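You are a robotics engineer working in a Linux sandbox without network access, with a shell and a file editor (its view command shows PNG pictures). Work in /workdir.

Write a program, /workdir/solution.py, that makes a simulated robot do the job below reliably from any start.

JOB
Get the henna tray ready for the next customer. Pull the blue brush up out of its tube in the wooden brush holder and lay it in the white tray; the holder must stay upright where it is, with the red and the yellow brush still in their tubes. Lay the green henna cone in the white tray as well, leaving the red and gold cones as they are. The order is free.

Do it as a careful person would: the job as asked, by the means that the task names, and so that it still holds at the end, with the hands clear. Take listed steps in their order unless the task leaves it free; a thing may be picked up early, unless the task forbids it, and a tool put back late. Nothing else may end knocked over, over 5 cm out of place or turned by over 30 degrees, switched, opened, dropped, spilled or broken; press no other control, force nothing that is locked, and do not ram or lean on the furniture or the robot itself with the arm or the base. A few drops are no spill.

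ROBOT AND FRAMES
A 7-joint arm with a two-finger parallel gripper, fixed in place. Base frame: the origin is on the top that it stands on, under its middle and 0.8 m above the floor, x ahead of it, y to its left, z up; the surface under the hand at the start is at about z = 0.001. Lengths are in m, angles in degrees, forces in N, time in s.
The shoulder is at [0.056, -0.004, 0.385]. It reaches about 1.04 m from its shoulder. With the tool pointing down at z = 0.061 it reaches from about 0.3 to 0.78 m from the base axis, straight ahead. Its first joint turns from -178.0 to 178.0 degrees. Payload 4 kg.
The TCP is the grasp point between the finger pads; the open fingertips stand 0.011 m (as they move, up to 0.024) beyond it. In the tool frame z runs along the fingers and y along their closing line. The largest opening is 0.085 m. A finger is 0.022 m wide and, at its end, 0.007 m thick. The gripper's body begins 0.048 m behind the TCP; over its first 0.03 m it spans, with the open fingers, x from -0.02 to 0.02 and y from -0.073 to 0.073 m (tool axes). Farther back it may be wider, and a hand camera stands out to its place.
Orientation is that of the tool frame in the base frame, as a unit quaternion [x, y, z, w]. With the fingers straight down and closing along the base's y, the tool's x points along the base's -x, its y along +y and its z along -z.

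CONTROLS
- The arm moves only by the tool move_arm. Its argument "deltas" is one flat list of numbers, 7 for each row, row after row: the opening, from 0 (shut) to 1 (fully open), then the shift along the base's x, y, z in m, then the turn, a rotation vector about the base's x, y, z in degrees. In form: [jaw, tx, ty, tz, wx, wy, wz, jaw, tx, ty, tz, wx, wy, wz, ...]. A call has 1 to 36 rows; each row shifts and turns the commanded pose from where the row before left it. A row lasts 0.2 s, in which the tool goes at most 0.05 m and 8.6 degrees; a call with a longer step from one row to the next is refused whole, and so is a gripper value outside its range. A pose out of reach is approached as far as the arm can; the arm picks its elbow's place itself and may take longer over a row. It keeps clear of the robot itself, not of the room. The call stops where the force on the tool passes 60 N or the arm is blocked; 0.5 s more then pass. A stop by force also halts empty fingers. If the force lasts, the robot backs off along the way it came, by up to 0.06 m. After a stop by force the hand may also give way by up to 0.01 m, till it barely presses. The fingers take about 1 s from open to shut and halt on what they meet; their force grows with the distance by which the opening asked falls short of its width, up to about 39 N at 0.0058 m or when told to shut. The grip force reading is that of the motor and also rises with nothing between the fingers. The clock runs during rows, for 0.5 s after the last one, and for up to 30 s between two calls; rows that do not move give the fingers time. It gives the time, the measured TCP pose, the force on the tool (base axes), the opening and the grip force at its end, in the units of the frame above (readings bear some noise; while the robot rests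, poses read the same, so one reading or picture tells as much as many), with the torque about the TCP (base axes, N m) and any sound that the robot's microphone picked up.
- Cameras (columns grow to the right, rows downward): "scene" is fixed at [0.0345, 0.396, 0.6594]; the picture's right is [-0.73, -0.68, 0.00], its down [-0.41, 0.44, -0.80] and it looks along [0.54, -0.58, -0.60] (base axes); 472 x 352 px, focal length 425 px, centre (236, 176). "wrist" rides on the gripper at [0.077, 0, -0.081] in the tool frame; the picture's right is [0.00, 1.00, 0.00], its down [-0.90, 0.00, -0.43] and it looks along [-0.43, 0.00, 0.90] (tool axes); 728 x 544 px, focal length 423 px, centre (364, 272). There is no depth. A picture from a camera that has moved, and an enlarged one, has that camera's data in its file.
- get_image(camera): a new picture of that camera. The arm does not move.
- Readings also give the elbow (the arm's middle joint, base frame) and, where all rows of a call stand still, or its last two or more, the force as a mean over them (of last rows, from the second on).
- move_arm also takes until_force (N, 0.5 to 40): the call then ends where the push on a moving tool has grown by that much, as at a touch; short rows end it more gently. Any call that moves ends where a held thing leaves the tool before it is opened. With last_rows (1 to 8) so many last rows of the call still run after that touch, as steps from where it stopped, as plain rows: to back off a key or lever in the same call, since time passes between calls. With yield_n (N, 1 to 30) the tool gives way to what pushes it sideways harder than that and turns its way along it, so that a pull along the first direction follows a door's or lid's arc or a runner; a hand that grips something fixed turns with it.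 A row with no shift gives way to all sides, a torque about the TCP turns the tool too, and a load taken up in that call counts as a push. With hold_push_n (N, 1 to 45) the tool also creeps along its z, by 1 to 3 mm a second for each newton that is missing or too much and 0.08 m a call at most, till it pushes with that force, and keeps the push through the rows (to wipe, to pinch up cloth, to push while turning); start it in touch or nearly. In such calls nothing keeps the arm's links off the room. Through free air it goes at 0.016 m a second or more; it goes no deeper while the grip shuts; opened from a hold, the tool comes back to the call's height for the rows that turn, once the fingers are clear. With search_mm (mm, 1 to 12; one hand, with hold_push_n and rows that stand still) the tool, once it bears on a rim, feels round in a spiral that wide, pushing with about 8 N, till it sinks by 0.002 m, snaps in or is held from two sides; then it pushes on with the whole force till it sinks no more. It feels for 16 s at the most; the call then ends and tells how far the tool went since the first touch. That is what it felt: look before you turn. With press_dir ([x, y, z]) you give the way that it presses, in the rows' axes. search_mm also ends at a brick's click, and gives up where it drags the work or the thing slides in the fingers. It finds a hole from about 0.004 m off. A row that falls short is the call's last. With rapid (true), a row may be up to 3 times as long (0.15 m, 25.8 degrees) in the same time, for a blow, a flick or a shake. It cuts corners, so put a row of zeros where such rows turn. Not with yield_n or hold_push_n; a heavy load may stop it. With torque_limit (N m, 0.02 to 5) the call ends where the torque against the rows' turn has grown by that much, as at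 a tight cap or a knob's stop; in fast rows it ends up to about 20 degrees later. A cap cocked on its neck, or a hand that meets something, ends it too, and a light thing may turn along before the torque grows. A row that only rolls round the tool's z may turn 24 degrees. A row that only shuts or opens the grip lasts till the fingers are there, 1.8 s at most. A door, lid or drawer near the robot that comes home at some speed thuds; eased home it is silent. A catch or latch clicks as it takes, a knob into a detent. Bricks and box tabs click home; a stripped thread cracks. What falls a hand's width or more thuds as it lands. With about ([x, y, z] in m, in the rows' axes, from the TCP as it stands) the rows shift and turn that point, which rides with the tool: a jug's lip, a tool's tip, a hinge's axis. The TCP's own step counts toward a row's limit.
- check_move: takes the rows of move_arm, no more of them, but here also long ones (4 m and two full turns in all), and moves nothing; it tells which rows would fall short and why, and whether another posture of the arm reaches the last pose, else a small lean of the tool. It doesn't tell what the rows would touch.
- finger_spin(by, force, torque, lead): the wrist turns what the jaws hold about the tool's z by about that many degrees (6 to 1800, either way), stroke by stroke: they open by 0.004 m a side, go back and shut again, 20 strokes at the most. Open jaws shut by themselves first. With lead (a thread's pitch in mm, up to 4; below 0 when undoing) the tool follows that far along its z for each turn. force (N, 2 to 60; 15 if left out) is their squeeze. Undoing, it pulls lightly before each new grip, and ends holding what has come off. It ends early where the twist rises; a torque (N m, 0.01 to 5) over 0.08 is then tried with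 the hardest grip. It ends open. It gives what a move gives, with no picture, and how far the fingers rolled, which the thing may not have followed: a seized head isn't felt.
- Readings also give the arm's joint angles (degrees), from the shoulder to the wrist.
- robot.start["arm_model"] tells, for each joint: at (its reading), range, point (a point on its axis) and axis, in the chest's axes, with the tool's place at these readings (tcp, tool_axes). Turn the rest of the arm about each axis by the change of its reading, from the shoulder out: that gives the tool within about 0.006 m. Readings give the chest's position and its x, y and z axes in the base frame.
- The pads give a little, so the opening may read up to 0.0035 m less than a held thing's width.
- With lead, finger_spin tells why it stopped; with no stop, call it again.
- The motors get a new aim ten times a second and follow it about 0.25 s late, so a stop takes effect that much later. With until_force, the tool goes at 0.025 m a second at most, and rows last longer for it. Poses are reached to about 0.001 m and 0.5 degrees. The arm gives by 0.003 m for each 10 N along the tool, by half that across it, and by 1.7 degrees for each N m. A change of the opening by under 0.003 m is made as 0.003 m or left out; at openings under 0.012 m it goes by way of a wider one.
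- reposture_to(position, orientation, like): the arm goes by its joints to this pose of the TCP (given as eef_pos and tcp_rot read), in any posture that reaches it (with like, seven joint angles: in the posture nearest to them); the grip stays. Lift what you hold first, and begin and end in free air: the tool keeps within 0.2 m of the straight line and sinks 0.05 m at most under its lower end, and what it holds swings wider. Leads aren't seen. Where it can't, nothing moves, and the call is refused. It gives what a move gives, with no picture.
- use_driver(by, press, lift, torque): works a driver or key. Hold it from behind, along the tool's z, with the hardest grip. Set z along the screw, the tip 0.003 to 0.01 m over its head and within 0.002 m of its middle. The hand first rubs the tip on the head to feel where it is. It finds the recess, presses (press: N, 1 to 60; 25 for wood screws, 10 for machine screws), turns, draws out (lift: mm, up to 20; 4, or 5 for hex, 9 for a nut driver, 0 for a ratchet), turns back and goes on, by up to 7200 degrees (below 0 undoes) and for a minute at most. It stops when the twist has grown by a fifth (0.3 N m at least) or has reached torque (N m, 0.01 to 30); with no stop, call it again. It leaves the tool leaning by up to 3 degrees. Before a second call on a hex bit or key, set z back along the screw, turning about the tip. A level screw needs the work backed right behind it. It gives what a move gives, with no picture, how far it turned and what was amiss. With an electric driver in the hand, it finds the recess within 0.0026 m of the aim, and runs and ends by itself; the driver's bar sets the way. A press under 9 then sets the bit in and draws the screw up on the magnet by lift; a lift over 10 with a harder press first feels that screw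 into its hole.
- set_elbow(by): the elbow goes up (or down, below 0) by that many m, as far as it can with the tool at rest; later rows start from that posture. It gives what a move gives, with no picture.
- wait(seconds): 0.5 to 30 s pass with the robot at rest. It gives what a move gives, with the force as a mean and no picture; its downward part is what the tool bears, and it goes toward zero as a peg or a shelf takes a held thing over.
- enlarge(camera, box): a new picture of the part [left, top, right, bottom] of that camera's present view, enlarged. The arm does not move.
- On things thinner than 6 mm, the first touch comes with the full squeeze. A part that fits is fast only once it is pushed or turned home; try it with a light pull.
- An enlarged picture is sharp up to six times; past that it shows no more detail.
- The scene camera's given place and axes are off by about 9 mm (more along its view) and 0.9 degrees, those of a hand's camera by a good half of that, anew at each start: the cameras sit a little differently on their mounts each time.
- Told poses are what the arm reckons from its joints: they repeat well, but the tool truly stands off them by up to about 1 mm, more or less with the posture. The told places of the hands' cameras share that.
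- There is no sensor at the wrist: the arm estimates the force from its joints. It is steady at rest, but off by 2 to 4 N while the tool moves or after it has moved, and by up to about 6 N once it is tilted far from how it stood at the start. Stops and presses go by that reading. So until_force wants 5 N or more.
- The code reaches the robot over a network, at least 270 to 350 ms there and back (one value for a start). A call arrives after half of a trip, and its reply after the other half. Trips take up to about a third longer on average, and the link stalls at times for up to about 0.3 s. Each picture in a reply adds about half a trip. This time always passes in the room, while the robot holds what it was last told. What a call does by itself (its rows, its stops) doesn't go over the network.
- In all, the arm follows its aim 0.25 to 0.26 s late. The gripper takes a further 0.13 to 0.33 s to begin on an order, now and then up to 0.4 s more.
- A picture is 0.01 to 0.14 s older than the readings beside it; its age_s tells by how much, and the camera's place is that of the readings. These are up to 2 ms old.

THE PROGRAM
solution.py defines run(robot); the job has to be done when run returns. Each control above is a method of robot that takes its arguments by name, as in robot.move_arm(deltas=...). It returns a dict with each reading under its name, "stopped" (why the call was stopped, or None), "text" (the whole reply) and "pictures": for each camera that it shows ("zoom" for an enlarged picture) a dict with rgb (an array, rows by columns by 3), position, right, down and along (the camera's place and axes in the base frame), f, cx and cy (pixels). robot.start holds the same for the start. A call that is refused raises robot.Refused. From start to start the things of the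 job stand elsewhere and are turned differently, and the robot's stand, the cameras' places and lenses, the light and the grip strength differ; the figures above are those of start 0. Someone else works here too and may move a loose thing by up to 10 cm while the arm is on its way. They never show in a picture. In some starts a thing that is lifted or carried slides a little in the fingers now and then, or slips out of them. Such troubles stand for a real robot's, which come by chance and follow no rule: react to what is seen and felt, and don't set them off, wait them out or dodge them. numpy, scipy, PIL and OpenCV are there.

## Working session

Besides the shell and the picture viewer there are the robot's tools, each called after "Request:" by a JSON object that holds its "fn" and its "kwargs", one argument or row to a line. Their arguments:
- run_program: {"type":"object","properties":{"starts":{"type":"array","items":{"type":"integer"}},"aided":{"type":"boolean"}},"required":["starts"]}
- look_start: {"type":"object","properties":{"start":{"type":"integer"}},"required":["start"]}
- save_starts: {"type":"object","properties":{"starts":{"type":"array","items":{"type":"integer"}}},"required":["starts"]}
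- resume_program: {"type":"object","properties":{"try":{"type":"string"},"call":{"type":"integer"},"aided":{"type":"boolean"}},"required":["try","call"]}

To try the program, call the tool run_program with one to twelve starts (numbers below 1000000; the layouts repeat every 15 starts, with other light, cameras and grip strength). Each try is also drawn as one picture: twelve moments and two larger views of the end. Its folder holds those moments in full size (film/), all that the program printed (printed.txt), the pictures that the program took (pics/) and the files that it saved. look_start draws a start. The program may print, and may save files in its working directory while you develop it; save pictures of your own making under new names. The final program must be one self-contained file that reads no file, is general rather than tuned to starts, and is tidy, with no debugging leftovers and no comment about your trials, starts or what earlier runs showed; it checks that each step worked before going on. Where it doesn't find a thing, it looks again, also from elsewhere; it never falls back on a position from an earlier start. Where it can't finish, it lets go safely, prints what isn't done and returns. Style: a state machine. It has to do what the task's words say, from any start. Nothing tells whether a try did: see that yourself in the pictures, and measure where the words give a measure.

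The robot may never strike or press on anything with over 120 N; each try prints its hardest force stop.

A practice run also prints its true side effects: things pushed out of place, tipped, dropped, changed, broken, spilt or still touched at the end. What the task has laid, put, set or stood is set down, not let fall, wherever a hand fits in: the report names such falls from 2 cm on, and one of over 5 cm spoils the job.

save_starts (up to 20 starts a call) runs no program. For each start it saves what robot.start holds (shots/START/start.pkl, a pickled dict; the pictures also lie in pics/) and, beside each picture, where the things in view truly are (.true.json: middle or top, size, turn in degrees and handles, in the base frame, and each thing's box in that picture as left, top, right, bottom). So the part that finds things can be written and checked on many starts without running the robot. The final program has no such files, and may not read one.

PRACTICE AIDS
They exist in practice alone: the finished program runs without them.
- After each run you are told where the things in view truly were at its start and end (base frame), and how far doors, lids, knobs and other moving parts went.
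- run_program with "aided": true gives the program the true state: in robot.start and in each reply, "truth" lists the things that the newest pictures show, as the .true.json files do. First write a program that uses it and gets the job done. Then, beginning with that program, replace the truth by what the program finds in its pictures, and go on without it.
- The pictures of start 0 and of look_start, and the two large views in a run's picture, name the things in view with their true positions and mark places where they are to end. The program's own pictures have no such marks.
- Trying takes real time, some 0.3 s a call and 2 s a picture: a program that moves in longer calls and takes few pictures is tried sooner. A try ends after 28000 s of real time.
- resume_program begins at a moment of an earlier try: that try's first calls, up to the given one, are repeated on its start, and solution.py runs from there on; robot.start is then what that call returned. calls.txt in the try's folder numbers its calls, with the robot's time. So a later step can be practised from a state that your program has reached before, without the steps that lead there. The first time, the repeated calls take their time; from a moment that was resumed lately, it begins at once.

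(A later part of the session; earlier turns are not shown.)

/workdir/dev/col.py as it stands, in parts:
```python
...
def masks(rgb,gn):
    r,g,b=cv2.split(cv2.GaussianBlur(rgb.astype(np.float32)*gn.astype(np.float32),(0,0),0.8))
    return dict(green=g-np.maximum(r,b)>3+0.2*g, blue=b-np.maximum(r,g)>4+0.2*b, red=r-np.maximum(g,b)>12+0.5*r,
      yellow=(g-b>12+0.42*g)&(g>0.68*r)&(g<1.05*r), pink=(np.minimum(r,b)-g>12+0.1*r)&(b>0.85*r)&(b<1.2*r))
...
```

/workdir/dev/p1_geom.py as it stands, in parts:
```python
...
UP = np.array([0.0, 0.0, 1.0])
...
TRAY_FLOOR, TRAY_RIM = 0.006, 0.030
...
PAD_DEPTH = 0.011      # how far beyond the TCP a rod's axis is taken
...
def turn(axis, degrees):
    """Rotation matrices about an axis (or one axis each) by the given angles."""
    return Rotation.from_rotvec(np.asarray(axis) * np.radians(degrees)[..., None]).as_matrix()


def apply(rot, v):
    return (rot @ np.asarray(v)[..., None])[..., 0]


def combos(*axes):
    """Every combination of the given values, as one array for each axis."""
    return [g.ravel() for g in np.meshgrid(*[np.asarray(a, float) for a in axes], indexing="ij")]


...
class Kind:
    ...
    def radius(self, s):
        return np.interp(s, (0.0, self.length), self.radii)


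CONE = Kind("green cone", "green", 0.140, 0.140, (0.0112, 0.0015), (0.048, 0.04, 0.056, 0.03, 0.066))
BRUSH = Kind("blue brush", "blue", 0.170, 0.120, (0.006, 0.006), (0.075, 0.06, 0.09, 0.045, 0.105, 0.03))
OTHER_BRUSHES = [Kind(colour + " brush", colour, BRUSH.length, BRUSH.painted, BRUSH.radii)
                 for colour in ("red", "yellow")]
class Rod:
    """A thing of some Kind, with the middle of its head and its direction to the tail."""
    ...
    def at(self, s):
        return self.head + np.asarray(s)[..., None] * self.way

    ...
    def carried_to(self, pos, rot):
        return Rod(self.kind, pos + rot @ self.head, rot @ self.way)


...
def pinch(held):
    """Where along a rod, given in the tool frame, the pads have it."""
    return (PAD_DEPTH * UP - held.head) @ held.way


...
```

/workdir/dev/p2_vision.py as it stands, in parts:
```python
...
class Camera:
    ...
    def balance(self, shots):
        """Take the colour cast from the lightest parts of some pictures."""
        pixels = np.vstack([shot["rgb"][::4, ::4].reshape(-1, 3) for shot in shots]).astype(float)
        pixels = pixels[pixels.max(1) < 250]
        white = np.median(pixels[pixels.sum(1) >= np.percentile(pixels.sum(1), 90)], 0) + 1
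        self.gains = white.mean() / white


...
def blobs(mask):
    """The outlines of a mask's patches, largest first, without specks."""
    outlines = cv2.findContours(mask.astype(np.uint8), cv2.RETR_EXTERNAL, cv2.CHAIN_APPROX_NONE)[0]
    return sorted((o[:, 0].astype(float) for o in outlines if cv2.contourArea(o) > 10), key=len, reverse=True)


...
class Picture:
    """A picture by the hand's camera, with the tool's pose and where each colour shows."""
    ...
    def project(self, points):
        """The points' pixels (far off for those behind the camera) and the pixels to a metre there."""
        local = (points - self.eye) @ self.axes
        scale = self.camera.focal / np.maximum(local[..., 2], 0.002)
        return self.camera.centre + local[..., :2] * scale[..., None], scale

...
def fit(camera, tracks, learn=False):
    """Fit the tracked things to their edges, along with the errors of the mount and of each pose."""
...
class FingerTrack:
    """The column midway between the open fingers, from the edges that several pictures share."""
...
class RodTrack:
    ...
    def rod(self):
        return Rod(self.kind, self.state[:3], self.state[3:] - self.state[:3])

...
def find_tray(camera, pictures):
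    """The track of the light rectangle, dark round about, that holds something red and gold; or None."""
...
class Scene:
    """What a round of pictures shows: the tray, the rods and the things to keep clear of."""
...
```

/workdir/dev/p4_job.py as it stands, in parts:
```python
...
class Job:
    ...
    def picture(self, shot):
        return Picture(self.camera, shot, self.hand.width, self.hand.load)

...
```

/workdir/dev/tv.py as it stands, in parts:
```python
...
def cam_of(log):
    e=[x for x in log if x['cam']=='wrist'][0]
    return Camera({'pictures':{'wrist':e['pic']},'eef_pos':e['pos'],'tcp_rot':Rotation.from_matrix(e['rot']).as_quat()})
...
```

```bash
cd /workdir; cat dev/tv.py; python - <<'E'
import pickle,numpy as np,cv2
for s in (15,19):
    log=pickle.load(open(f'runs/009_start{s}/log.pkl','rb'))
    for i in (14,15,16,17):
        e=log[i]; print(s,i,e['tag'],[ {k:v for k,v in t.items() if k!='box'} for t in e['truth'] if 'blue' in str(t.get('name'))])
ims=[]
for s in (15,19):
    log=pickle.load(open(f'runs/009_start{s}/log.pkl','rb'))
    ims.append(np.hstack([log[i]['pic']['rgb'][100:,130:600,::-1] for i in (14,15,16,17)]))
cv2.imwrite('dev/sheet.png',np.vstack(ims))
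E
```

```text
import pickle,glob,time,sys
for f in ('p1_geom','p2_vision','p3_plan','truthworld'): exec(open(f'dev/{f}.py').read())
np.set_printoptions(precision=1,suppress=True,linewidth=170)
def cam_of(log):
    e=[x for x in log if x['cam']=='wrist'][0]
    return Camera({'pictures':{'wrist':e['pic']},'eef_pos':e['pos'],'tcp_rot':Rotation.from_matrix(e['rot']).as_quat()})
def merged(es):
    allt={}
    for e in es:
        for n in {t['name'] for t in e['truth']}:
            new=[t for t in e['truth'] if t['name']==n]
            allt[n]=new
    return truth_world(sum(allt.values(),[]))
def err(a,b):
    d=(a.ends()-b.ends()); side=unit(np.cross(b.way,UP)); up=np.cross(side,b.way)
    return np.array([d[0]@b.way,d[0]@side,d[1]@side,d[0]@up,d[1]@up])*1000
EXP={}
if __name__=='__main__':
  for f in sorted(glob.glob('runs/006*/log.pkl'))+['runs/003_start9/log.pkl']:
    log=pickle.load(open(f,'rb')); S=[e for e in log if e['tag']=='survey']
    if len(S)<3: continue
    t0=time.time(); cam=cam_of(log); cam.balance([e['pic'] for e in S]); fit(cam,[FingerTrack(cam,[e['pic'] for e in S])],True); P=[Picture(cam,e['pic'],0.085) for e in S]
    sc=Scene(cam,P,find_tray(cam,P),(CONE,BRUSH,*OTHER_BRUSHES),True); W=merged(S)
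    print(f,'%.1fs'%(time.time()-t0),'mount',cam.error*1000,'sd',np.sqrt(np.diag(np.linalg.inv(cam.weight.T@cam.weight)))*1000)
    if sc.tray_track is None: print('  NO TRAY'); continue
    d=sc.tray.pose-W['tray'].pose; print('  tray',d[:2]*1000,round((d[2]+90)%180-90,1),sc.tray_track.sides_found(P),[k.colour for k in sc.tracks],len(sc.fixed))
    for k,n in ((CONE,'cone'),(BRUSH,'brush')):
        if k in sc.tracks: print('  ',n,err(sc.tracks[k].rod,W[n]),round(sc.tracks[k].merit(P,0.001),2))
    for i,e in enumerate(log):
        for k,n in ((CONE,'cone'),(BRUSH,'brush')):
            if e['tag'] in (n+' over',n+' entry',n+' at'):
                p=Picture(cam,e['pic'],e['w']); tr=sc.tracks[k]; pre=p.support(tr.rod,0.003); tr.gather([p],0.008); fit(cam,[tr])
                print('    ',e['tag'],err(tr.rod,merged(log[:i+1])[n]),np.round(pre,2).tolist(),np.round(p.support(tr.rod,0.002),2).tolist())
            if e['tag'] in (n+' up',n+' lay entry',n+' lay',n+' carried') and e['cam']=='wrist' and e['w']>0.004:
                t0=time.time(); p=Picture(cam,e['pic'],e['w']); ex=EXP.get(n)
                h=find_held(p,ex)
                tt=[t for t in e['truth'] if t['name']==('henna cone' if n=='cone' else 'blue dye brush')]
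                print('    ',e['tag'],'%.1fs'%(time.time()-t0),None if h is None else ('s %.3f (%.3f) ang %.1f (%.1f) centre err'%(pinch(h),pinch(ex),np.degrees(np.arctan2(h.way[0],h.way[2])),np.degrees(np.arctan2(ex.way[0],ex.way[2]))),(h.carried_to(p.pos,p.rot).middle()-tt[0]['centre'])*1000 if tt else '',tt and tt[0].get('tilt'),round(np.degrees(np.arccos(abs(h.carried_to(p.pos,p.rot).way[2]))),1)))
            if e['tag']==n+' entry':
                rod=sc.tracks[k].rod; EXP[n]=rod.seen_from(e['pos']+(0.09 if n=='cone' else 0.07)*e['rot'][:,2],e['rot'])
            if e['tag']==n+' lay entry':
                p=Picture(cam,e['pic'],e['w'],EXP[n]); print('      tray sides',sc.tray_track.sides_found([p]))
15 14 approach [{'name': 'blue dye brush', 'centre': [0.484, 0.135, 0.097], 'size': [0.012, 0.012, 0.17], 'yaw': -45.0, 'tilt': 7, 'foot_top_z': [0.012, 0.182]}]
15 15 lift [{'name': 'blue dye brush', 'centre': [0.487, 0.14, 0.185], 'size': [0.012, 0.012, 0.17], 'yaw': -45.0, 'tilt': 7, 'foot_top_z': [0.1, 0.27]}]
15 16 carry [{'name': 'blue dye brush', 'centre': [0.821, -0.153, 0.12], 'size': [0.012, 0.012, 0.17], 'yaw': -89.0, 'tilt': 62, 'foot_top_z': [0.073, 0.166]}]
15 17 lower [{'name': 'blue dye brush', 'centre': [0.822, -0.149, 0.019], 'size': [0.012, 0.012, 0.17], 'yaw': -44.0, 'tilt': 85, 'foot_top_z': [0.004, 0.033]}]
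19 14 approach [{'name': 'blue dye brush', 'centre': [0.482, 0.137, 0.097], 'size': [0.012, 0.012, 0.17], 'yaw': -45.0, 'tilt': 7, 'foot_top_z': [0.012, 0.182]}]
19 15 lift [{'name': 'blue dye brush', 'centre': [0.485, 0.142, 0.184], 'size': [0.012, 0.012, 0.17], 'yaw': -45.0, 'tilt': 8, 'foot_top_z': [0.099, 0.269]}]
19 16 carry [{'name': 'blue dye brush', 'centre': [0.608, -0.192, 0.141], 'size': [0.012, 0.012, 0.17], 'yaw': -125.0, 'tilt': 56, 'foot_top_z': [0.088, 0.194]}]
19 17 lower [{'name': 'blue dye brush', 'centre': [0.611, -0.189, 0.016], 'size': [0.012, 0.012, 0.17], 'yaw': -69.0, 'tilt': 87, 'foot_top_z': [0.005, 0.028]}]
```

View /workdir/dev/sheet.png

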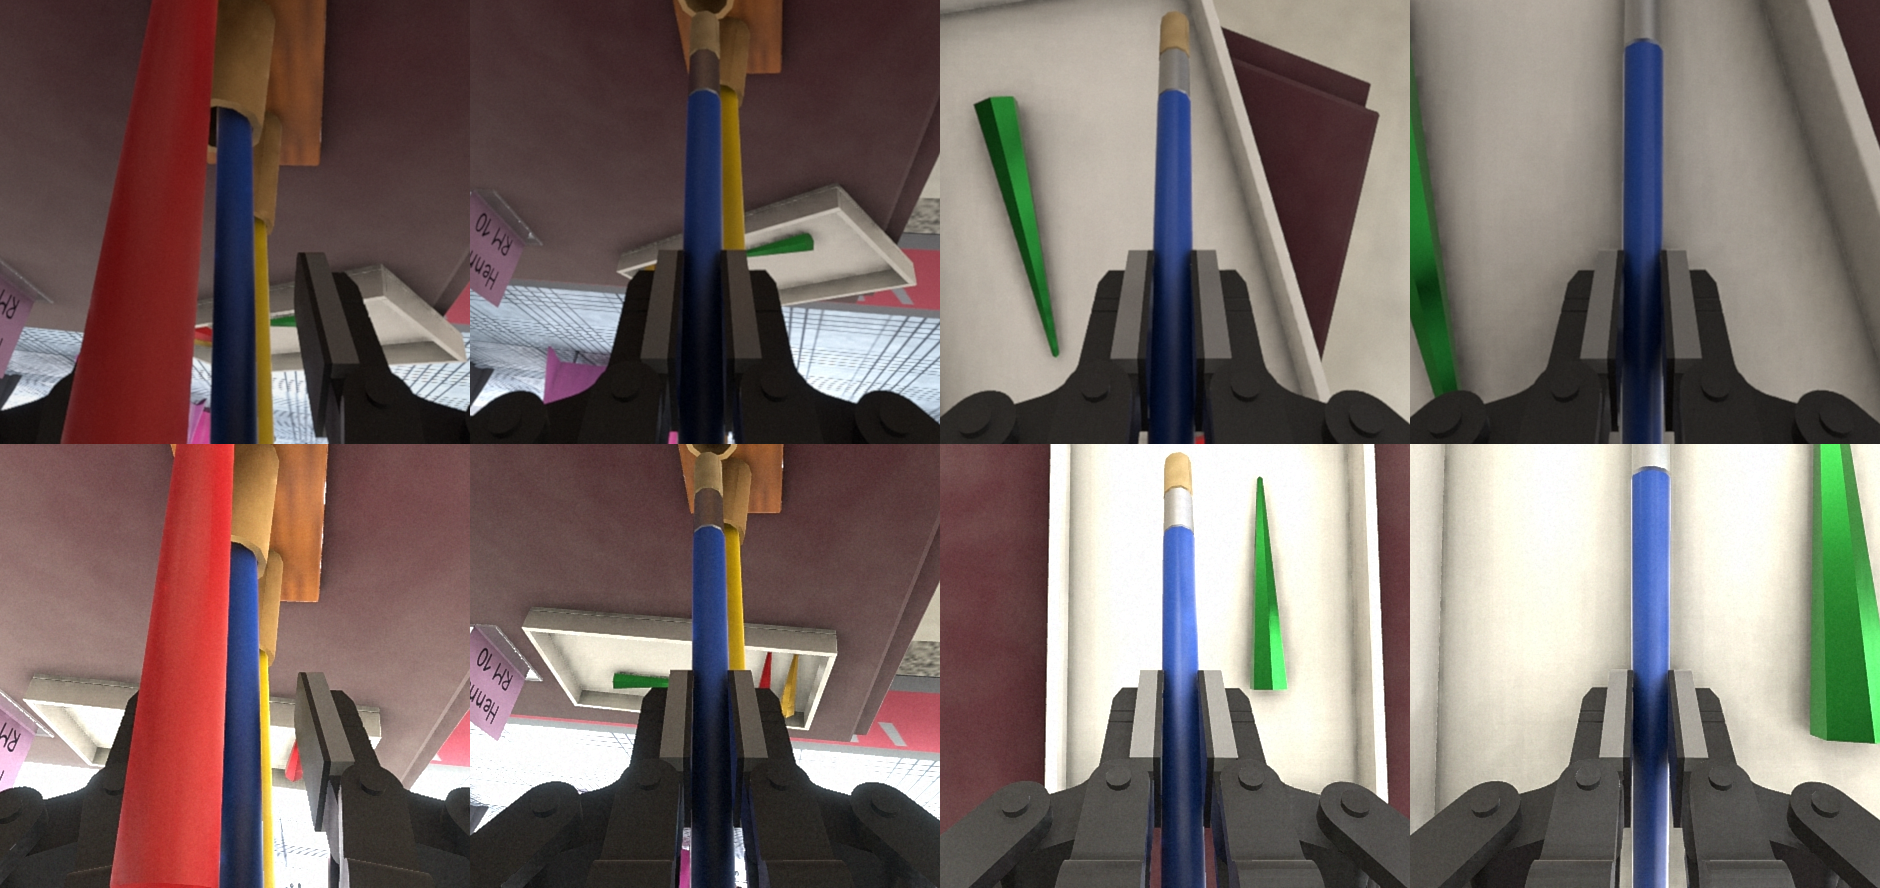

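```bash
cd /workdir; cat dev/truthworld.py; cat > dev/th.py <<'E'
exec(open('dev/tv.py').read().split("if __name__")[0])
def true_held(e,kind,hint):
    name='henna cone' if kind is CONE else 'blue dye brush'
    c=[t for t in e['truth'] if t['name']==name]
    if not c: return None
    t=min(c,key=lambda t:np.linalg.norm(np.array(t['centre'])-e['pos']))
    if np.linalg.norm(np.array(t['centre'])-e['pos'])>0.12: return None
    return t,(np.array(t['centre'])-e['pos'])@e['rot']
for f in sorted(glob.glob('runs/00[3-9]*/log.pkl')):
    log=pickle.load(open(f,'rb')); print(f)
    for i,e in enumerate(log):
        if e['cam']!='wrist' or not (0.004<e['w']<0.023) or not e.get('truth'): continue
        kind=CONE if e['w']>0.014 else BRUSH
        r=true_held(e,kind,None)
        if r: 
            t,c=r; d=c-PAD_DEPTH*UP
            print('  ',i,e['tag'],kind.colour,'centre in tool',c*1000,'dist %.1f ang %.1f'%(1000*np.hypot(d[0],d[2]),np.degrees(np.arctan2(d[0],d[2]))),'tilt',t.get('tilt'),t.get('foot_top_z'))
E
python dev/th.py
```

```text
def truth_world(things):
    W={'cloud':[], 'cones':[]}
    T={}
    for t in things:
        if t['name']=='henna cone': W['cones'].append(t)
        else: T.setdefault(t['name'],t)
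    tt=T['henna cone tray']; c=tt.get('top',tt.get('centre')); W['tray']=Tray(c[0],c[1],tt['yaw'])
    st=T['brush stand']; sR=turn(UP,st['yaw']); sc=np.array(st['centre'])*[1,1,0]
    def brush(t):
        c=np.array(t['centre']); d=-(sR[:,1]*np.sin(np.radians(7))+UP*np.cos(np.radians(7)))
        return Rod(BRUSH,c-0.085*d,d)
    W['brush']=brush(T['blue dye brush'])
    cl=[brush(T[n]).skin() for n in ('red dye brush','yellow dye brush')]
    x,y=combos(np.arange(-.1,.101,.01),np.arange(-.035,.036,.01)); cl.append(np.stack([x,y,0*x+0.012],1)@sR.T+sc)
    k,a,z=combos((-.065,0,.065),np.radians(np.arange(0,360,40)),np.arange(.015,.076,.01)); cl.append(np.stack([k+.014*np.cos(a),.014*np.sin(a),z],1)@sR.T+sc)
    def cone(t):
        d=-turn(UP,t['yaw'])[:,1]; c=np.array(t['centre']); z0=t['foot_top_z'][0]
        h=c-0.07*d; h[2]=z0+0.0104; return Rod(CONE,h,d-UP*0.0645)
    cones=[cone(t) for t in W['cones']]
    W['cone']=cones[0]
    if len(cones)<3:
        cones+= [Rod(CONE,W['tray'].to_base(np.array([u,0.07,0.016])),-W['tray'].rot[:,1]) for u in (-0.104,-0.135)]
    cl+=[c.skin() for c in cones[1:]]
    if 'price stand' in T:
        t=T['price stand']; x,z=combos(np.arange(-.07,.071,.01),np.arange(0,.101,.01)); cl.append(np.stack([x,0*x,z],1)@turn(UP,t['yaw']).T+np.array(t['centre'])*[1,1,0])
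    cl.append(W['tray'].walls())
    W['cloud']=thin_out(np.vstack(cl),0.005)
    return W
runs/003_start9/log.pkl
   6 cone shut green centre in tool [-27.5   0.1  14.6] dist 27.7 ang -82.5 tilt 0 [0.0, 0.02]
   7 cone up green centre in tool [-28.1  -0.7  15.3] dist 28.5 ang -81.3 tilt 0 [0.07, 0.091]
   9 cone carried green centre in tool [-28.7  -1.1  15.1] dist 28.9 ang -81.9 tilt 0 [0.195, 0.217]
   10 cone lay entry green centre in tool [-28.1  -1.1  14.3] dist 28.3 ang -83.4 tilt 0 [0.095, 0.117]
   11 cone lay green centre in tool [-27.2  -0.9  14.9] dist 27.5 ang -81.8 tilt 0 [0.006, 0.028]
   17 brush shut blue centre in tool [31.5  0.2 47. ] dist 47.9 ang 41.2 tilt 7 [0.012, 0.182]
   18 brush up blue centre in tool [31.7 -0.7 48. ] dist 48.7 ang 40.6 tilt 8 [0.104, 0.274]
   20 brush carried blue centre in tool [32.2 -0.2 47.9] dist 48.9 ang 41.1 tilt 86 [0.195, 0.22]
   21 brush lay entry blue centre in tool [31.8  0.4 48.5] dist 49.2 ang 40.3 tilt 85 [0.094, 0.121]
   22 brush lay blue centre in tool [32.   0.1 47.1] dist 48.3 ang 41.5 tilt 86 [0.005, 0.03]
runs/006_start0/log.pkl
   9 cone left green centre in tool [52.5 -0.3 83.1] dist 89.2 ang 36.0 tilt 0 [0.006, 0.026]
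   12 brush up blue centre in tool [33.1 -0.7 33.5] dist 40.0 ang 55.9 tilt 7 [0.099, 0.269]
   13 brush lay entry blue centre in tool [34.4  0.2 35.1] dist 42.0 ang 55.0 tilt 80 [0.075, 0.119]
   14 brush lay blue centre in tool [35.8  0.1 32.5] dist 41.8 ang 59.0 tilt 84 [0.004, 0.035]
runs/006_start1/log.pkl
   6 cone up green centre in tool [-35.1   1.5  21.6] dist 36.6 ang -73.2 tilt 1 [0.06, 0.081]
runs/006_start10/log.pkl
runs/006_start11/log.pkl
runs/006_start12/log.pkl
runs/006_start2/log.pkl
   6 cone up green centre in tool [24.8  0.  32.9] dist 33.1 ang 48.5 tilt 28 [0.01, 0.094]
runs/006_start3/log.pkl
runs/006_start4/log.pkl
runs/006_start5/log.pkl
runs/006_start6/log.pkl
runs/006_start7/log.pkl
runs/006_start8/log.pkl
runs/009_start15/log.pkl
   6 lift green centre in tool [-30.7  -0.7  16.3] dist 31.2 ang -80.1 tilt 0 [0.058, 0.079]
   7 carry green centre in tool [-30.7   0.3  16.3] dist 31.2 ang -80.2 tilt 8 [0.086, 0.115]
   8 lower green centre in tool [-30.8  -0.4  16.3] dist 31.3 ang -80.3 tilt 8 [0.006, 0.034]
   15 lift blue centre in tool [17.9 -0.1 47.2] dist 40.4 ang 26.3 tilt 7 [0.1, 0.27]
   16 carry blue centre in tool [19.3  0.4 47.8] dist 41.6 ang 27.7 tilt 62 [0.073, 0.166]
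   17 lower blue centre in tool [28.5  0.5 40.3] dist 40.8 ang 44.2 tilt 85 [0.004, 0.033]
runs/009_start19/log.pkl
   6 lift green centre in tool [29.3 -0.3 18.9] dist 30.3 ang 74.9 tilt 0 [0.059, 0.08]
   7 carry green centre in tool [28.5 -0.9 18. ] dist 29.3 ang 76.2 tilt 9 [0.073, 0.11]
   8 lower green centre in tool [28.3 -0.9 13.6] dist 28.5 ang 84.7 tilt 6 [0.004, 0.028]
   15 lift blue centre in tool [18.2  0.1 47.3] dist 40.6 ang 26.7 tilt 8 [0.099, 0.269]
   16 carry blue centre in tool [18.7 -0.3 47.1] dist 40.7 ang 27.4 tilt 56 [0.088, 0.194]
   17 lower blue centre in tool [28.9  0.  37.3] dist 39.1 ang 47.7 tilt 87 [0.005, 0.028]
```

```bash
cd /workdir; ls runs/007_start2 runs/008_start2 runs/008_start11; cat runs/008_start2/printed.txt | head -40; cat runs/008_start11/printed.txt | head -40; cat > dev/th2.py <<'E'
exec(open('dev/tv.py').read().split("if __name__")[0])
ims=[]
for f,idx in (('009_start19',(6,7,8)),('009_start15',(6,7)),('006_start1',(6,)),('006_start2',(6,)),('003_start9',(7,))):
    log=pickle.load(open(f'runs/{f}/log.pkl','rb')); S=[e for e in log if e['tag']=='survey'][:3]
    cam=cam_of(log); cam.balance([e['pic'] for e in S])
    for i in idx:
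        e=log[i]; p=Picture(cam,e['pic'],e['w']); im=e['pic']['rgb'][:,:,::-1].copy()
        for b in p.blobs['green']: im[b[:,1].astype(int),b[:,0].astype(int)]=(0,0,255)
        cv2.putText(im,f'{f} {i}',(140,20),0,0.6,(0,255,255),2)
        ims.append(im[:,130:600])
cv2.imwrite('dev/sheet.png',np.vstack([np.hstack(ims[:4]),np.hstack(ims[4:8])]))
E
python dev/th2.py
```

```text
runs/007_start2:
calls.txt
film
film.png
out.txt
pics
printed.txt
solution.py

runs/008_start11:
calls.txt
film
film.png
out.txt
pics
printed.txt
solution.py

runs/008_start2:
calls.txt
film
film.png
out.txt
pics
printed.txt
solution.py
```

View /workdir/dev/sheet.png

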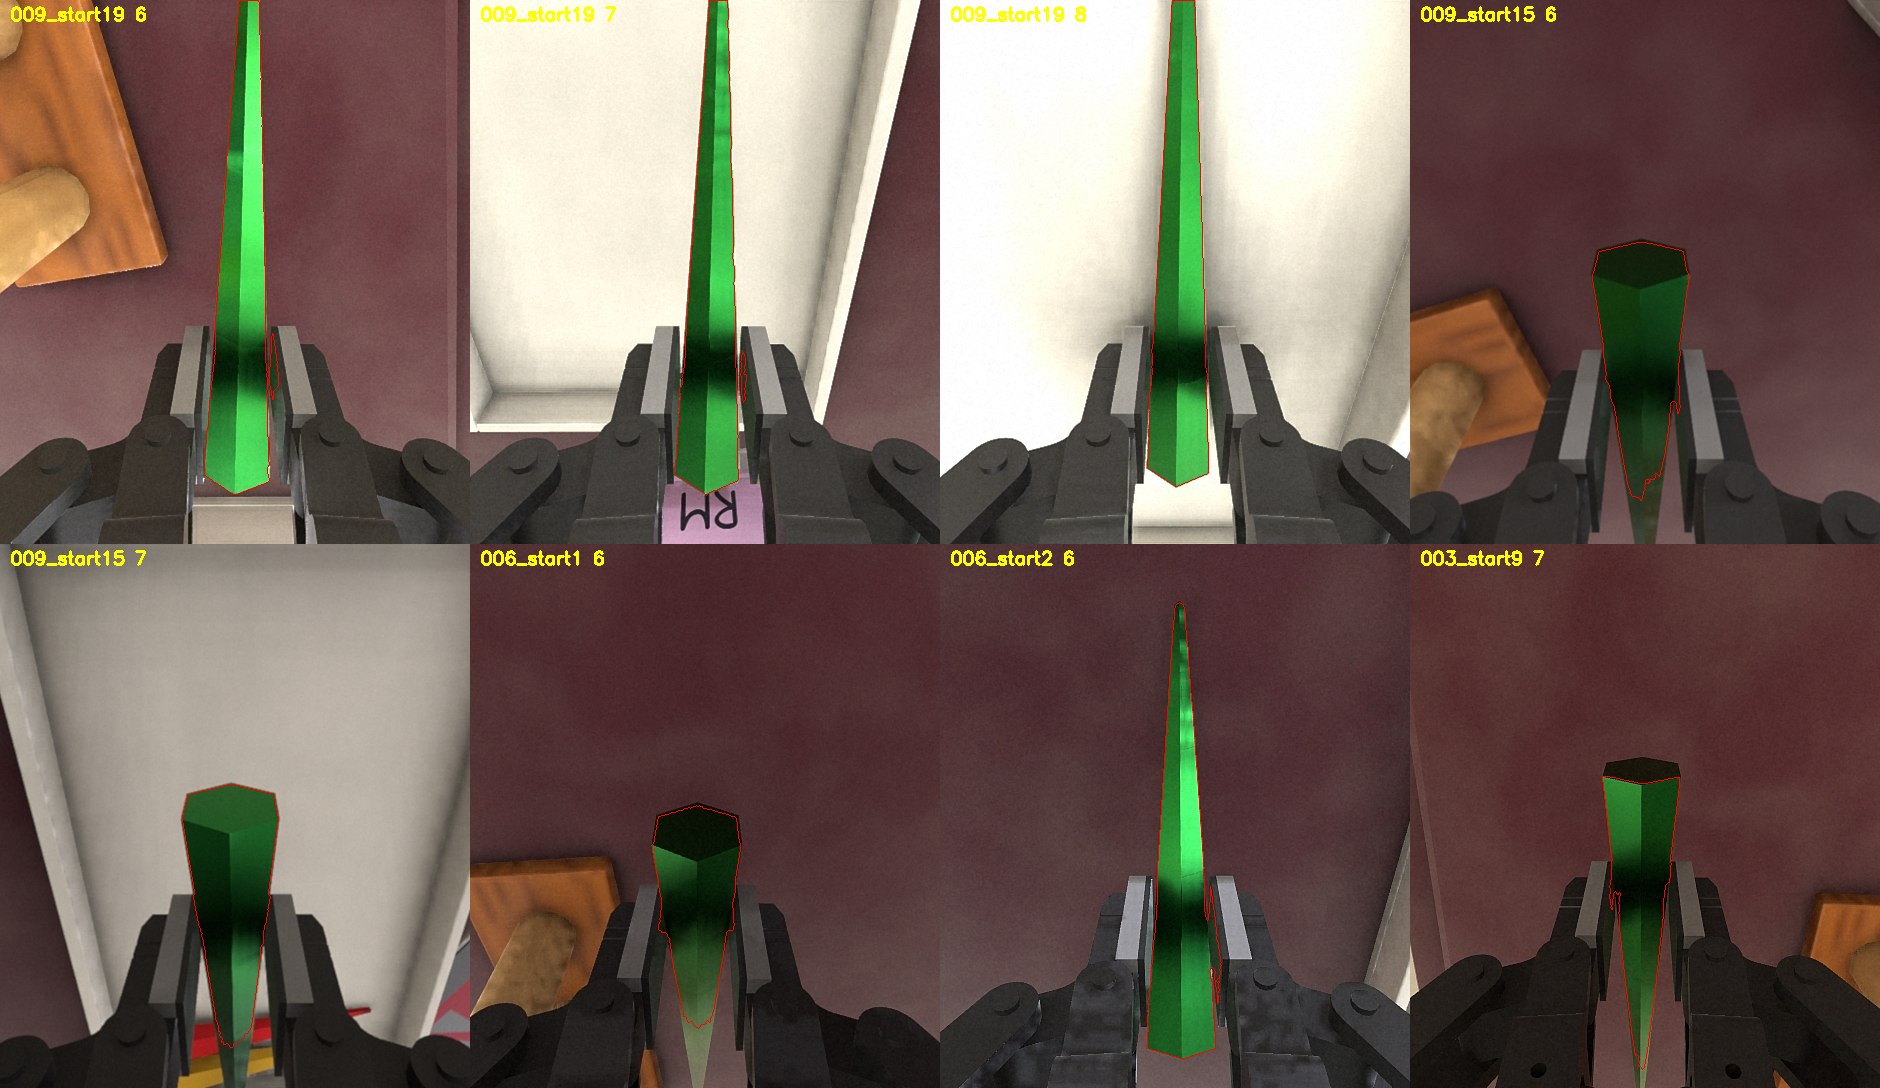

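```bash
cd /workdir; cat > dev/fh.py <<'E'
def find_held(picture, expected):
    """The rod between the pads, in the tool frame: as expected, unless the picture shows that it has slid.

    It can only slide and swing in the plane between the pads, so its width in each row of the picture tells.
    """
    kind, camera = expected.kind, picture.camera
    rows = np.arange(4, picture.grey.shape[0] - 4, 4)
    middle = picture.project(picture.pos)[0][0]
    strip = slice(int(middle) - 65, int(middle) + 66)
    seen = picture.masks[kind.colour][rows, strip].sum(1)
    rays = picture.rays(np.column_stack([np.full(len(rows), middle), rows])) @ picture.rot
    rays /= (rays @ camera.axes[:, 2])[:, None]

    slide, swing, sag = combos(np.arange(-20, 21) * 0.002, np.arange(-40, 41) * 2.0, np.arange(-1, 3) * 0.003)
    s = pinch(expected)
    way = apply(turn((0, 1, 0), swing), expected.way)
    across = np.cross(way, (0.0, 1.0, 0.0))
    head = expected.at(s) + sag[:, None] * UP - (s + slide)[:, None] * way
    from_head = camera.place - head
    inward, onward = across @ rays.T, way @ rays.T
    depth = -(from_head * across).sum(1)[:, None] / inward
    along = (from_head * way).sum(1)[:, None] + depth * onward
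    within = along.clip(0.0, kind.painted)
    chord = kind.radius(within) ** 2 - ((along - within) * inward / onward) ** 2
    width = 2 * camera.focal * np.sqrt(chord.clip(0.0)) / np.where(depth > 0.02, depth, np.inf)

    costs = []
    for stoutness in (0.88, 0.94, 1.0, 1.06):
        off = (seen - stoutness * width) / (3 + 0.12 * seen)
        # Shade and sheen can hide the colour, but nothing adds to it.
        costs.append((off.clip(-CAP, 1.0) ** 2).sum(1))
    ends = picture.pos[2] + (head[:, None] + np.array([[0.0], [kind.length]]) * way[:, None]) @ picture.rot[2]
    sunk = (TRAY_FLOOR - (ends - kind.radii).min(1)).clip(0.0)
    cost = W * np.min(costs, 0) + (sunk / 0.003) ** 2
    cost += np.log1p((slide / 0.003) ** 2) + np.log1p((swing / 5) ** 2) + np.log1p((sag / 0.002) ** 2)
    i = cost.argmin()
    global DBG; DBG=(slide[i],swing[i],sag[i],cost[i],cost[(slide==0)&(swing==0)&(sag==0)][0],np.array(costs)[:,i].argmin())
    return Rod(kind, head[i], way[i])
E
cat > dev/th3.py <<'E'
exec(open('dev/tv.py').read().split("if __name__")[0]); exec(open('dev/fh.py').read())
CAP=float(sys.argv[1]); W=float(sys.argv[2])
def mk(kind,s,ang,dep=0):
    way=np.array([np.sin(np.radians(ang)),0,np.cos(np.radians(ang))]); return Rod(kind,(PAD_DEPTH+dep)*UP-s*way,way)
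cases=[('003_start9',CONE,.042,-86,.001,{7:0,9:0,10:0,11:0}),('003_start9',BRUSH,.037,41,0,{18:0,20:0,21:0,22:0}),('006_start0',BRUSH,.045,56,0,{12:0,13:0,14:3}),
('006_start1',CONE,.04,-86,.001,{6:'5mm'}),('006_start2',CONE,.04,86,.001,{6:-28}),('009_start15',CONE,.039,-84.9,.002,{6:0,7:0,8:0}),('009_start15',BRUSH,.044,26.5,0,{15:0,16:0,17:18}),
('009_start19',CONE,.039,85.6,.003,{6:0,7:0,8:8}),('009_start19',BRUSH,.044,26.5,0,{15:0,16:0,17:21})]
for f,kind,s,ang,dep,idx in cases:
    log=pickle.load(open(f'runs/{f}/log.pkl','rb')); S=[e for e in log if e['tag']=='survey'][:3]
    cam=cam_of(log); cam.balance([e['pic'] for e in S]); fit(cam,[FingerTrack(cam,[e['pic'] for e in S])],True); P=[Picture(cam,e['pic'],0.085) for e in S]
    sc=Scene(cam,P,find_tray(cam,P),(CONE,BRUSH,*OTHER_BRUSHES),True)
    for i,tr in idx.items():
        e=log[i]; p=Picture(cam,e['pic'],e['w']); t0=time.time(); h=find_held(p,mk(kind,s,ang,dep)); dt=time.time()-t0; d=DBG
        o=[]
        for ds,da in ((.015,0),(-.015,0),(0,20),(0,-20)):
            find_held(p,mk(kind,s+ds,ang+da,dep)); o.append('(%+3.0f %+3.0f)'%(1000*(ds+DBG[0]),da+DBG[1]))
        print(f,kind.colour,i,'true swing',tr,'| slide %+.0f swing %+.0f sag %+.0f cost %.1f null %.1f k%d'%(d[0]*1000,d[1],d[2]*1000,*d[3:]),'%.1fs'%dt,*o)
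E
python dev/th3.py 0.6 0.6
```

```text
003_start9 green 7 true swing 0 | slide +0 swing +2 sag +0 cost 3.5 null 3.6 k0 0.1s (+15  -2) ( -1  +2) ( +0  +2) ( +0  +2)
003_start9 green 9 true swing 0 | slide +4 swing +0 sag +0 cost 4.9 null 7.4 k0 0.1s (+13  -2) ( +3  +0) ( +4  +0) ( +4  +0)
003_start9 green 10 true swing 0 | slide +4 swing +0 sag +0 cost 6.2 null 9.0 k0 0.1s (+13  -2) ( +3  +0) ( +4  +0) ( +4  +0)
003_start9 green 11 true swing 0 | slide +2 swing +0 sag +0 cost 4.2 null 5.3 k0 0.1s ( +3  +0) ( +3  +0) ( +2  +0) ( +2  +0)
003_start9 blue 18 true swing 0 | slide +0 swing +6 sag +3 cost 11.7 null 14.5 k0 0.1s (+11 +16) ( -3  +6) ( +0 +16) ( +0 +10)
003_start9 blue 20 true swing 0 | slide +0 swing +4 sag +0 cost 7.3 null 9.4 k0 0.1s ( -1  +2) ( -3  +4) ( +0 +12) ( +0  +4)
003_start9 blue 21 true swing 0 | slide +0 swing +4 sag +0 cost 8.0 null 10.0 k0 0.1s ( -1  +2) ( -3  +2) ( +0 +12) ( +0  +4)
003_start9 blue 22 true swing 0 | slide +0 swing +4 sag +0 cost 8.8 null 15.2 k0 0.1s ( +1  +4) ( -3  +4) ( +0 +12) ( +0  +4)
006_start0 blue 12 true swing 0 | slide +0 swing +4 sag +0 cost 4.9 null 5.9 k0 0.1s ( +5  +8) ( +3  +4) ( +2  +8) ( +0  +4)
006_start0 blue 13 true swing 0 | slide +0 swing +6 sag +0 cost 6.2 null 9.0 k0 0.1s ( +3  +8) ( +1  +8) ( +2 +10) ( +2 +10)
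006_start0 blue 14 true swing 3 | slide +0 swing +10 sag +0 cost 8.3 null 16.0 k0 0.1s ( +3 +14) ( +1 +12) ( +2 +14) ( +2 +14)
006_start1 green 6 true swing 5mm | slide -4 swing +6 sag +0 cost 10.0 null 11.4 k1 0.1s ( -3  +8) ( -3  +8) ( -2 +12) ( -2 -20)
006_start2 green 6 true swing -28 | slide +2 swing -26 sag +0 cost 10.1 null 22.9 k2 0.1s (+13 -14) (-11 -32) ( +2 -26) ( +4 -24)
009_start15 green 6 true swing 0 | slide +0 swing +2 sag +0 cost 7.0 null 7.2 k2 0.1s ( -1  +0) ( -1  +0) ( +0  +2) ( +0 -18)
009_start15 green 7 true swing 0 | slide +0 swing +0 sag +0 cost 5.7 null 5.7 k1 0.1s ( +3  +0) ( +1  +0) ( +0  +2) ( +0  +0)
009_start15 green 8 true swing 0 | slide +0 swing +0 sag +0 cost 3.8 null 3.8 k2 0.1s ( +1  +0) ( +1  +0) ( +0  +0) ( +0  +0)
009_start15 blue 15 true swing 0 | slide +0 swing +0 sag +0 cost 8.0 null 8.0 k1 0.1s (+13 +10) (-13  +0) ( +0 +12) ( +0  +6)
009_start15 blue 16 true swing 0 | slide +2 swing +0 sag +0 cost 4.7 null 4.7 k1 0.1s ( +5  +2) (-13  -2) ( +2  +0) ( +2  +0)
009_start15 blue 17 true swing 18 | slide +2 swing +26 sag +0 cost 11.0 null 233.9 k0 0.1s ( +9 +30) (-13 +22) ( +2 +24) ( +2 +26)
009_start19 green 6 true swing 0 | slide +0 swing +0 sag +0 cost 3.9 null 3.9 k1 0.1s (+13 +16) ( -1  +0) (+12 +16) ( +0  +0)
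009_start19 green 7 true swing 0 | slide +2 swing -2 sag +0 cost 4.1 null 4.8 k1 0.1s (+11 +10) ( -5  -6) (+12 +14) ( -4  -6)
009_start19 green 8 true swing 8 | slide -4 swing +4 sag +0 cost 2.9 null 11.6 k0 0.1s ( +3 +10) ( -5  +4) ( +4 +12) ( -2  +6)
009_start19 blue 15 true swing 0 | slide +0 swing +0 sag +0 cost 4.7 null 4.7 k1 0.1s ( +7  +4) ( -5  +0) ( +0  +2) ( +0  +0)
009_start19 blue 16 true swing 0 | slide +0 swing +0 sag +0 cost 12.3 null 12.3 k1 0.1s ( +7  +4) ( -5  -4) ( +0  +2) ( +0  +0)
009_start19 blue 17 true swing 21 | slide +2 swing +34 sag +0 cost 12.4 null 395.0 k0 0.1s ( +9 +40) ( +7 +34) ( +0 +28) ( +2 +34)
```

```bash
cd /workdir; cat > dev/th4.py <<'E'
exec(open('dev/tv.py').read().split("if __name__")[0])
for f,idx in (('003_start9',(18,20,22)),('006_start0',(12,13,14)),('009_start15',(15,16,17)),('009_start19',(15,16,17))):
    log=pickle.load(open(f'runs/{f}/log.pkl','rb')); S=[e for e in log if e['tag']=='survey'][:3]
    cam=cam_of(log); cam.balance([e['pic'] for e in S]); fit(cam,[FingerTrack(cam,[e['pic'] for e in S])],True); P=[Picture(cam,e['pic'],0.085) for e in S]
    sc=Scene(cam,P,find_tray(cam,P),(CONE,BRUSH,*OTHER_BRUSHES),True); print(f,cam.error*1000,cam.focal)
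    for i in idx:
        e=log[i]; p=Picture(cam,e['pic'],e['w']); t=[t for t in e['truth'] if t['name']=='blue dye brush'][0]
        c=(np.array(t['centre'])-e['pos'])@e['rot']; c[1]=0
        angs=np.arange(0,90,.1); ways=np.stack([np.sin(np.radians(angs)),0*angs,np.cos(np.radians(angs))],1)
        tilt=np.degrees(np.arccos(np.abs(ways@e['rot'][2]))); a0=np.degrees(np.arctan2(c[0],c[2]-PAD_DEPTH))
        j=np.argmin(np.abs(tilt-t['tilt'])+0.3*np.abs(angs-a0)); way=ways[j]; rod=Rod(BRUSH,c-0.085*way,way)
        mid=p.project(p.pos)[0][0]; seen=p.masks['blue'][:,int(mid)-65:int(mid)+66].sum(1)
        top=np.flatnonzero(seen>8)[0]
        W=rod.carried_to(p.pos,p.rot); ss=np.arange(0.1,0.14,0.0005); across=-np.cross(way,(0,1,0))
        rr=p.project(W.at(ss)+0.006*(p.rot@across))[0][:,1]; 
        out=[]
        for s in (0.11,0.09,0.07,0.05,0.035):
            px,scale=p.project(W.at(s)); r=int(px[1])
            out.append(seen[r-2:r+3].mean()/scale*1000 if 3<r<540 else np.nan)
        print('  ',i,'ang %.1f (%.1f) offpad %.1f'%(angs[j],a0,1000*np.cross(PAD_DEPTH*UP-rod.head,way)[1]),'top',top,'painted %.4f'%ss[np.argmin(np.abs(rr-top))],'diam',np.array(out))
E
python dev/th4.py
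```

```text
003_start9 [ 3.5  1.2 -8.8  0.6 -4.3 -0.6] 423.4
   18 ang 44.1 (40.6) offpad -3.0 top 132 painted 0.1200 diam [11.7 11.5 10.7  9.4  6.3]
   20 ang 45.0 (41.1) offpad -3.3 top 132 painted 0.1195 diam [11.4 11.1 10.7  9.8 10.6]
   22 ang 44.9 (41.5) offpad -2.9 top 131 painted 0.1200 diam [11.3 11.1 10.6  9.5 10.7]
006_start0 [-2.7 -0.6 -3.  -4.6 -3.6 -2.9] 423.4
   12 ang 54.9 (55.9) offpad 0.7 top 101 painted 0.1195 diam [11.2 11.2 10.6  8.8 10.5]
   13 ang 55.0 (55.0) offpad 0.0 top 96 painted 0.1195 diam [11.7 11.3 11.   9.5 11.3]
   14 ang 58.5 (59.0) offpad 0.4 top 88 painted 0.1195 diam [11.5 11.3 10.8  9.5 11.4]
009_start15 [-0.3  1.5  7.3  0.7 -4.7  3.2] 423.4
   15 ang 26.3 (26.3) offpad 0.0 top 191 painted 0.1175 diam [11.7 11.5 11.   9.9 11. ]
   16 ang 26.1 (27.7) offpad 1.1 top 190 painted 0.1155 diam [11.7 11.1 11.  10.3 10.9]
   17 ang 49.4 (44.2) offpad -3.7 top 140 painted 0.1180 diam [11.7 11.6 11.1 10.4 11.7]
009_start19 [-1.2 -2.3 -0.8 -3.9  3.8 -3.5] 423.4
   15 ang 26.6 (26.7) offpad 0.0 top 182 painted 0.1175 diam [12.3 11.6 11.2 10.6 11. ]
   16 ang 26.1 (27.4) offpad 0.9 top 182 painted 0.1175 diam [11.9 10.9 11.2 10.8 11.3]
   17 ang 57.1 (47.7) offpad -6.4 top 123 painted 0.1200 diam [11.8 11.6 11.3 11.  12.6]
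```

```bash
cd /workdir; sed -i 's/0.170, 0.120, (0.006, 0.006)/0.170, 0.119, (0.005, 0.0062)/' dev/p1_geom.py
sed -i "s/('003_start9',BRUSH,.037,41,0,/('003_start9',BRUSH,.037,44.5,0.004,/; s/17:18/17:23/; s/17:21/17:30/" dev/th3.py
sed -i 's/for stoutness in (0.88, 0.94, 1.0, 1.06)/for stoutness in (0.86, 0.91, 0.96, 1.01, 1.06)/' dev/fh.py
python dev/th3.py 0.6 0.6; python dev/th3.py 0.5 1.0
```

```text
003_start9 green 7 true swing 0 | slide +0 swing +2 sag +0 cost 3.5 null 3.7 k0 0.1s (+13  -2) ( -1  +2) ( +0  +2) ( +0  +2)
003_start9 green 9 true swing 0 | slide +2 swing +0 sag +0 cost 4.3 null 6.8 k0 0.1s (+15  -2) ( +3  +0) ( +2  +2) ( +2  +0)
003_start9 green 10 true swing 0 | slide +2 swing +0 sag +0 cost 5.7 null 8.2 k0 0.1s (+13  -2) ( +3  +0) ( +2  +0) ( +2  +0)
003_start9 green 11 true swing 0 | slide +2 swing +0 sag +0 cost 3.3 null 4.9 k0 0.1s (+13  -2) ( +3  +0) ( +2  +0) ( +2  +0)
003_start9 blue 18 true swing 0 | slide +0 swing +2 sag +0 cost 6.9 null 7.0 k2 0.1s ( +1  +0) ( +1  +0) ( +0  +4) ( +0  -2)
003_start9 blue 20 true swing 0 | slide +0 swing +0 sag +0 cost 4.0 null 4.0 k2 0.1s ( +1  +0) ( +1  +0) ( +0  +0) ( +0  -2)
003_start9 blue 21 true swing 0 | slide +0 swing +0 sag +0 cost 3.7 null 3.7 k2 0.1s ( +9  +8) ( -1  +0) ( +2 +10) ( +0  +4)
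003_start9 blue 22 true swing 0 | slide +0 swing +4 sag +0 cost 6.0 null 6.2 k1 0.1s ( +7  +6) ( +1  +8) ( +2 +16) ( +0  +4)
006_start0 blue 12 true swing 0 | slide +0 swing +0 sag +0 cost 3.7 null 3.7 k2 0.1s ( +1  +0) ( -1  -2) ( +0  +0) ( +0  +0)
006_start0 blue 13 true swing 0 | slide +0 swing +2 sag +0 cost 5.0 null 6.0 k2 0.1s ( -1  +0) ( -1  +0) ( +0  +2) ( +0  +2)
006_start0 blue 14 true swing 3 | slide -2 swing +6 sag +0 cost 6.6 null 14.5 k2 0.1s ( -1  +4) ( -3  +4) ( +0  +8) ( -2  +6)
006_start1 green 6 true swing 5mm | slide +0 swing +10 sag +0 cost 10.0 null 11.6 k2 0.2s (+13  +8) ( -3 +10) ( -2 +12) ( -2 -20)
006_start2 green 6 true swing -28 | slide +0 swing -28 sag +0 cost 9.7 null 22.2 k2 0.1s (+13 -16) ( -7 -32) ( +0 -28) ( +0 -28)
009_start15 green 6 true swing 0 | slide +0 swing +2 sag +0 cost 7.4 null 7.5 k2 0.1s ( -1  +2) ( -1  +2) ( +0  +4) ( +0 -20)
009_start15 green 7 true swing 0 | slide +0 swing +2 sag +0 cost 5.0 null 5.1 k2 0.1s (+13  +0) ( -1  +2) ( +0  +2) ( +0  +2)
009_start15 green 8 true swing 0 | slide +0 swing +0 sag +0 cost 4.0 null 4.0 k2 0.1s ( -1  +0) ( -1  +0) ( +0  +2) ( +0  +0)
009_start15 blue 15 true swing 0 | slide +0 swing -2 sag +0 cost 6.3 null 6.5 k3 0.1s ( +7  +4) (-13  -2) ( +0  -2) ( +0  -2)
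009_start15 blue 16 true swing 0 | slide +0 swing -2 sag +0 cost 6.0 null 6.4 k3 0.1s ( -1  -2) (-13  -8) ( +0  -2) ( +0  -2)
009_start15 blue 17 true swing 23 | slide +0 swing +22 sag +0 cost 9.7 null 232.6 k2 0.1s ( +9 +30) (-13 +22) ( +0 +22) ( +0 +22)
009_start19 green 6 true swing 0 | slide +2 swing +0 sag +0 cost 4.8 null 5.3 k2 0.1s (+13 +16) ( -3  -2) (+14 +18) ( -2  -2)
009_start19 green 7 true swing 0 | slide +0 swing -2 sag +3 cost 4.1 null 5.9 k1 0.1s (+13 +10) ( -7  -8) (+14 +16) ( +0  -4)
009_start19 green 8 true swing 8 | slide +0 swing +4 sag +0 cost 2.8 null 11.4 k1 0.1s ( +7 +14) ( -5  +4) ( +2 +10) ( +0  +4)
009_start19 blue 15 true swing 0 | slide -2 swing -2 sag +0 cost 4.8 null 4.8 k4 0.1s ( +1  +0) ( -5  -4) ( -2  -2) ( -2  -2)
009_start19 blue 16 true swing 0 | slide +0 swing +0 sag +0 cost 13.1 null 13.1 k3 0.1s ( +1  +0) ( -7  -4) ( +0  +0) ( -2  -2)
009_start19 blue 17 true swing 30 | slide +2 swing +28 sag +0 cost 11.7 null 394.5 k2 0.1s ( +5 +32) ( +3 +28) ( +2 +28) ( +2 +28)
003_start9 green 7 true swing 0 | slide +0 swing +2 sag +0 cost 4.5 null 4.9 k0 0.1s (+13  -2) ( -1  +2) ( +0  +2) ( +0  +2)
003_start9 green 9 true swing 0 | slide +2 swing +0 sag +0 cost 5.6 null 9.7 k0 0.1s ( +3  +0) ( +3  +0) ( +2  +0) ( +2  +0)
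003_start9 green 10 true swing 0 | slide +2 swing +0 sag +0 cost 7.2 null 11.6 k0 0.1s (+11  -2) ( +3  +0) ( +4  +0) ( +2  +0)
003_start9 green 11 true swing 0 | slide +2 swing +0 sag +0 cost 4.5 null 7.3 k0 0.1s (+13  -2) ( +3  +0) ( +2  +0) ( +2  +0)
003_start9 blue 18 true swing 0 | slide +0 swing +2 sag +0 cost 8.5 null 8.8 k2 0.1s ( +3  +2) ( +1  +2) ( +2  +6) ( +0  +2)
003_start9 blue 20 true swing 0 | slide +0 swing +0 sag +0 cost 6.2 null 6.2 k2 0.1s ( +1  +0) ( +1  +0) ( +0  +0) ( +0  -2)
003_start9 blue 21 true swing 0 | slide +0 swing +0 sag +0 cost 5.4 null 5.4 k2 0.1s ( +9  +8) ( +1  +0) ( +2 +10) ( +0  +4)
003_start9 blue 22 true swing 0 | slide +0 swing +0 sag +0 cost 7.9 null 7.9 k2 0.1s ( +7  +6) ( +1  +0) ( +2 +14) ( +0  +0)
006_start0 blue 12 true swing 0 | slide +0 swing +0 sag +0 cost 5.4 null 5.4 k2 0.2s ( +1  +0) ( -1  -2) ( +0  +0) ( +0  +0)
006_start0 blue 13 true swing 0 | slide +0 swing +2 sag +0 cost 7.7 null 9.6 k2 0.1s ( -1  +0) ( -1  +0) ( +0  +2) ( +0  +2)
006_start0 blue 14 true swing 3 | slide -2 swing +6 sag +0 cost 9.8 null 19.1 k2 0.1s ( -1  +4) ( -1  +4) ( -2  +6) ( -2  +6)
006_start1 green 6 true swing 5mm | slide +0 swing +10 sag +0 cost 12.6 null 14.4 k2 0.1s (+13  +8) ( -3 +10) ( -2 +12) ( -4 -20)
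006_start2 green 6 true swing -28 | slide +0 swing -28 sag +0 cost 12.6 null 27.0 k2 0.1s (+13 -16) ( -7 -32) ( +0 -28) ( +0 -28)
009_start15 green 6 true swing 0 | slide +0 swing +2 sag +0 cost 9.6 null 10.0 k2 0.1s ( -1  +2) ( -1  +2) ( +0  +4) ( +0 -18)
009_start15 green 7 true swing 0 | slide +0 swing +2 sag +0 cost 6.2 null 6.4 k2 0.1s ( +1  +2) ( +1  +2) ( +0  +2) ( +0  +2)
009_start15 green 8 true swing 0 | slide +0 swing +0 sag +0 cost 5.2 null 5.2 k2 0.1s ( +5  +0) ( -1  +0) ( +0  +2) ( +0  +2)
009_start15 blue 15 true swing 0 | slide +0 swing -2 sag +0 cost 8.4 null 8.6 k3 0.1s ( +7  +4) (-13  -2) ( +0  -2) ( +0  -2)
009_start15 blue 16 true swing 0 | slide +0 swing -2 sag +0 cost 9.5 null 10.0 k3 0.1s ( -1  -2) (-13  -8) ( -4  -4) ( -8  -6)
009_start15 blue 17 true swing 23 | slide +0 swing +22 sag +0 cost 12.4 null 241.5 k2 0.1s ( +5 +24) ( +3 +22) ( +0 +22) ( +0 +22)
009_start19 green 6 true swing 0 | slide +2 swing +0 sag +0 cost 6.9 null 8.1 k2 0.1s (+13 +16) (-11 -10) (+14 +18) ( -2  -2)
009_start19 green 7 true swing 0 | slide +0 swing -2 sag +3 cost 5.4 null 9.0 k1 0.1s (+13 +12) ( -7  -8) (+14 +16) ( -8 -10)
009_start19 green 8 true swing 8 | slide +0 swing +4 sag +0 cost 3.4 null 13.6 k1 0.1s ( +7 +14) ( -5  +4) ( +2 +10) ( +0  +4)
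009_start19 blue 15 true swing 0 | slide -2 swing -2 sag +0 cost 7.0 null 7.7 k4 0.1s ( -5  -4) ( -5  -4) ( -2  -2) ( -2  -2)
009_start19 blue 16 true swing 0 | slide -2 swing -2 sag +0 cost 21.3 null 21.6 k4 0.1s ( +1  +0) ( -7  -4) ( -2  -2) ( -2  -2)
009_start19 blue 17 true swing 30 | slide +0 swing +28 sag +0 cost 14.4 null 405.1 k3 0.1s ( +5 +32) ( -1 +28) ( +2 +26) ( +0 +28)
```

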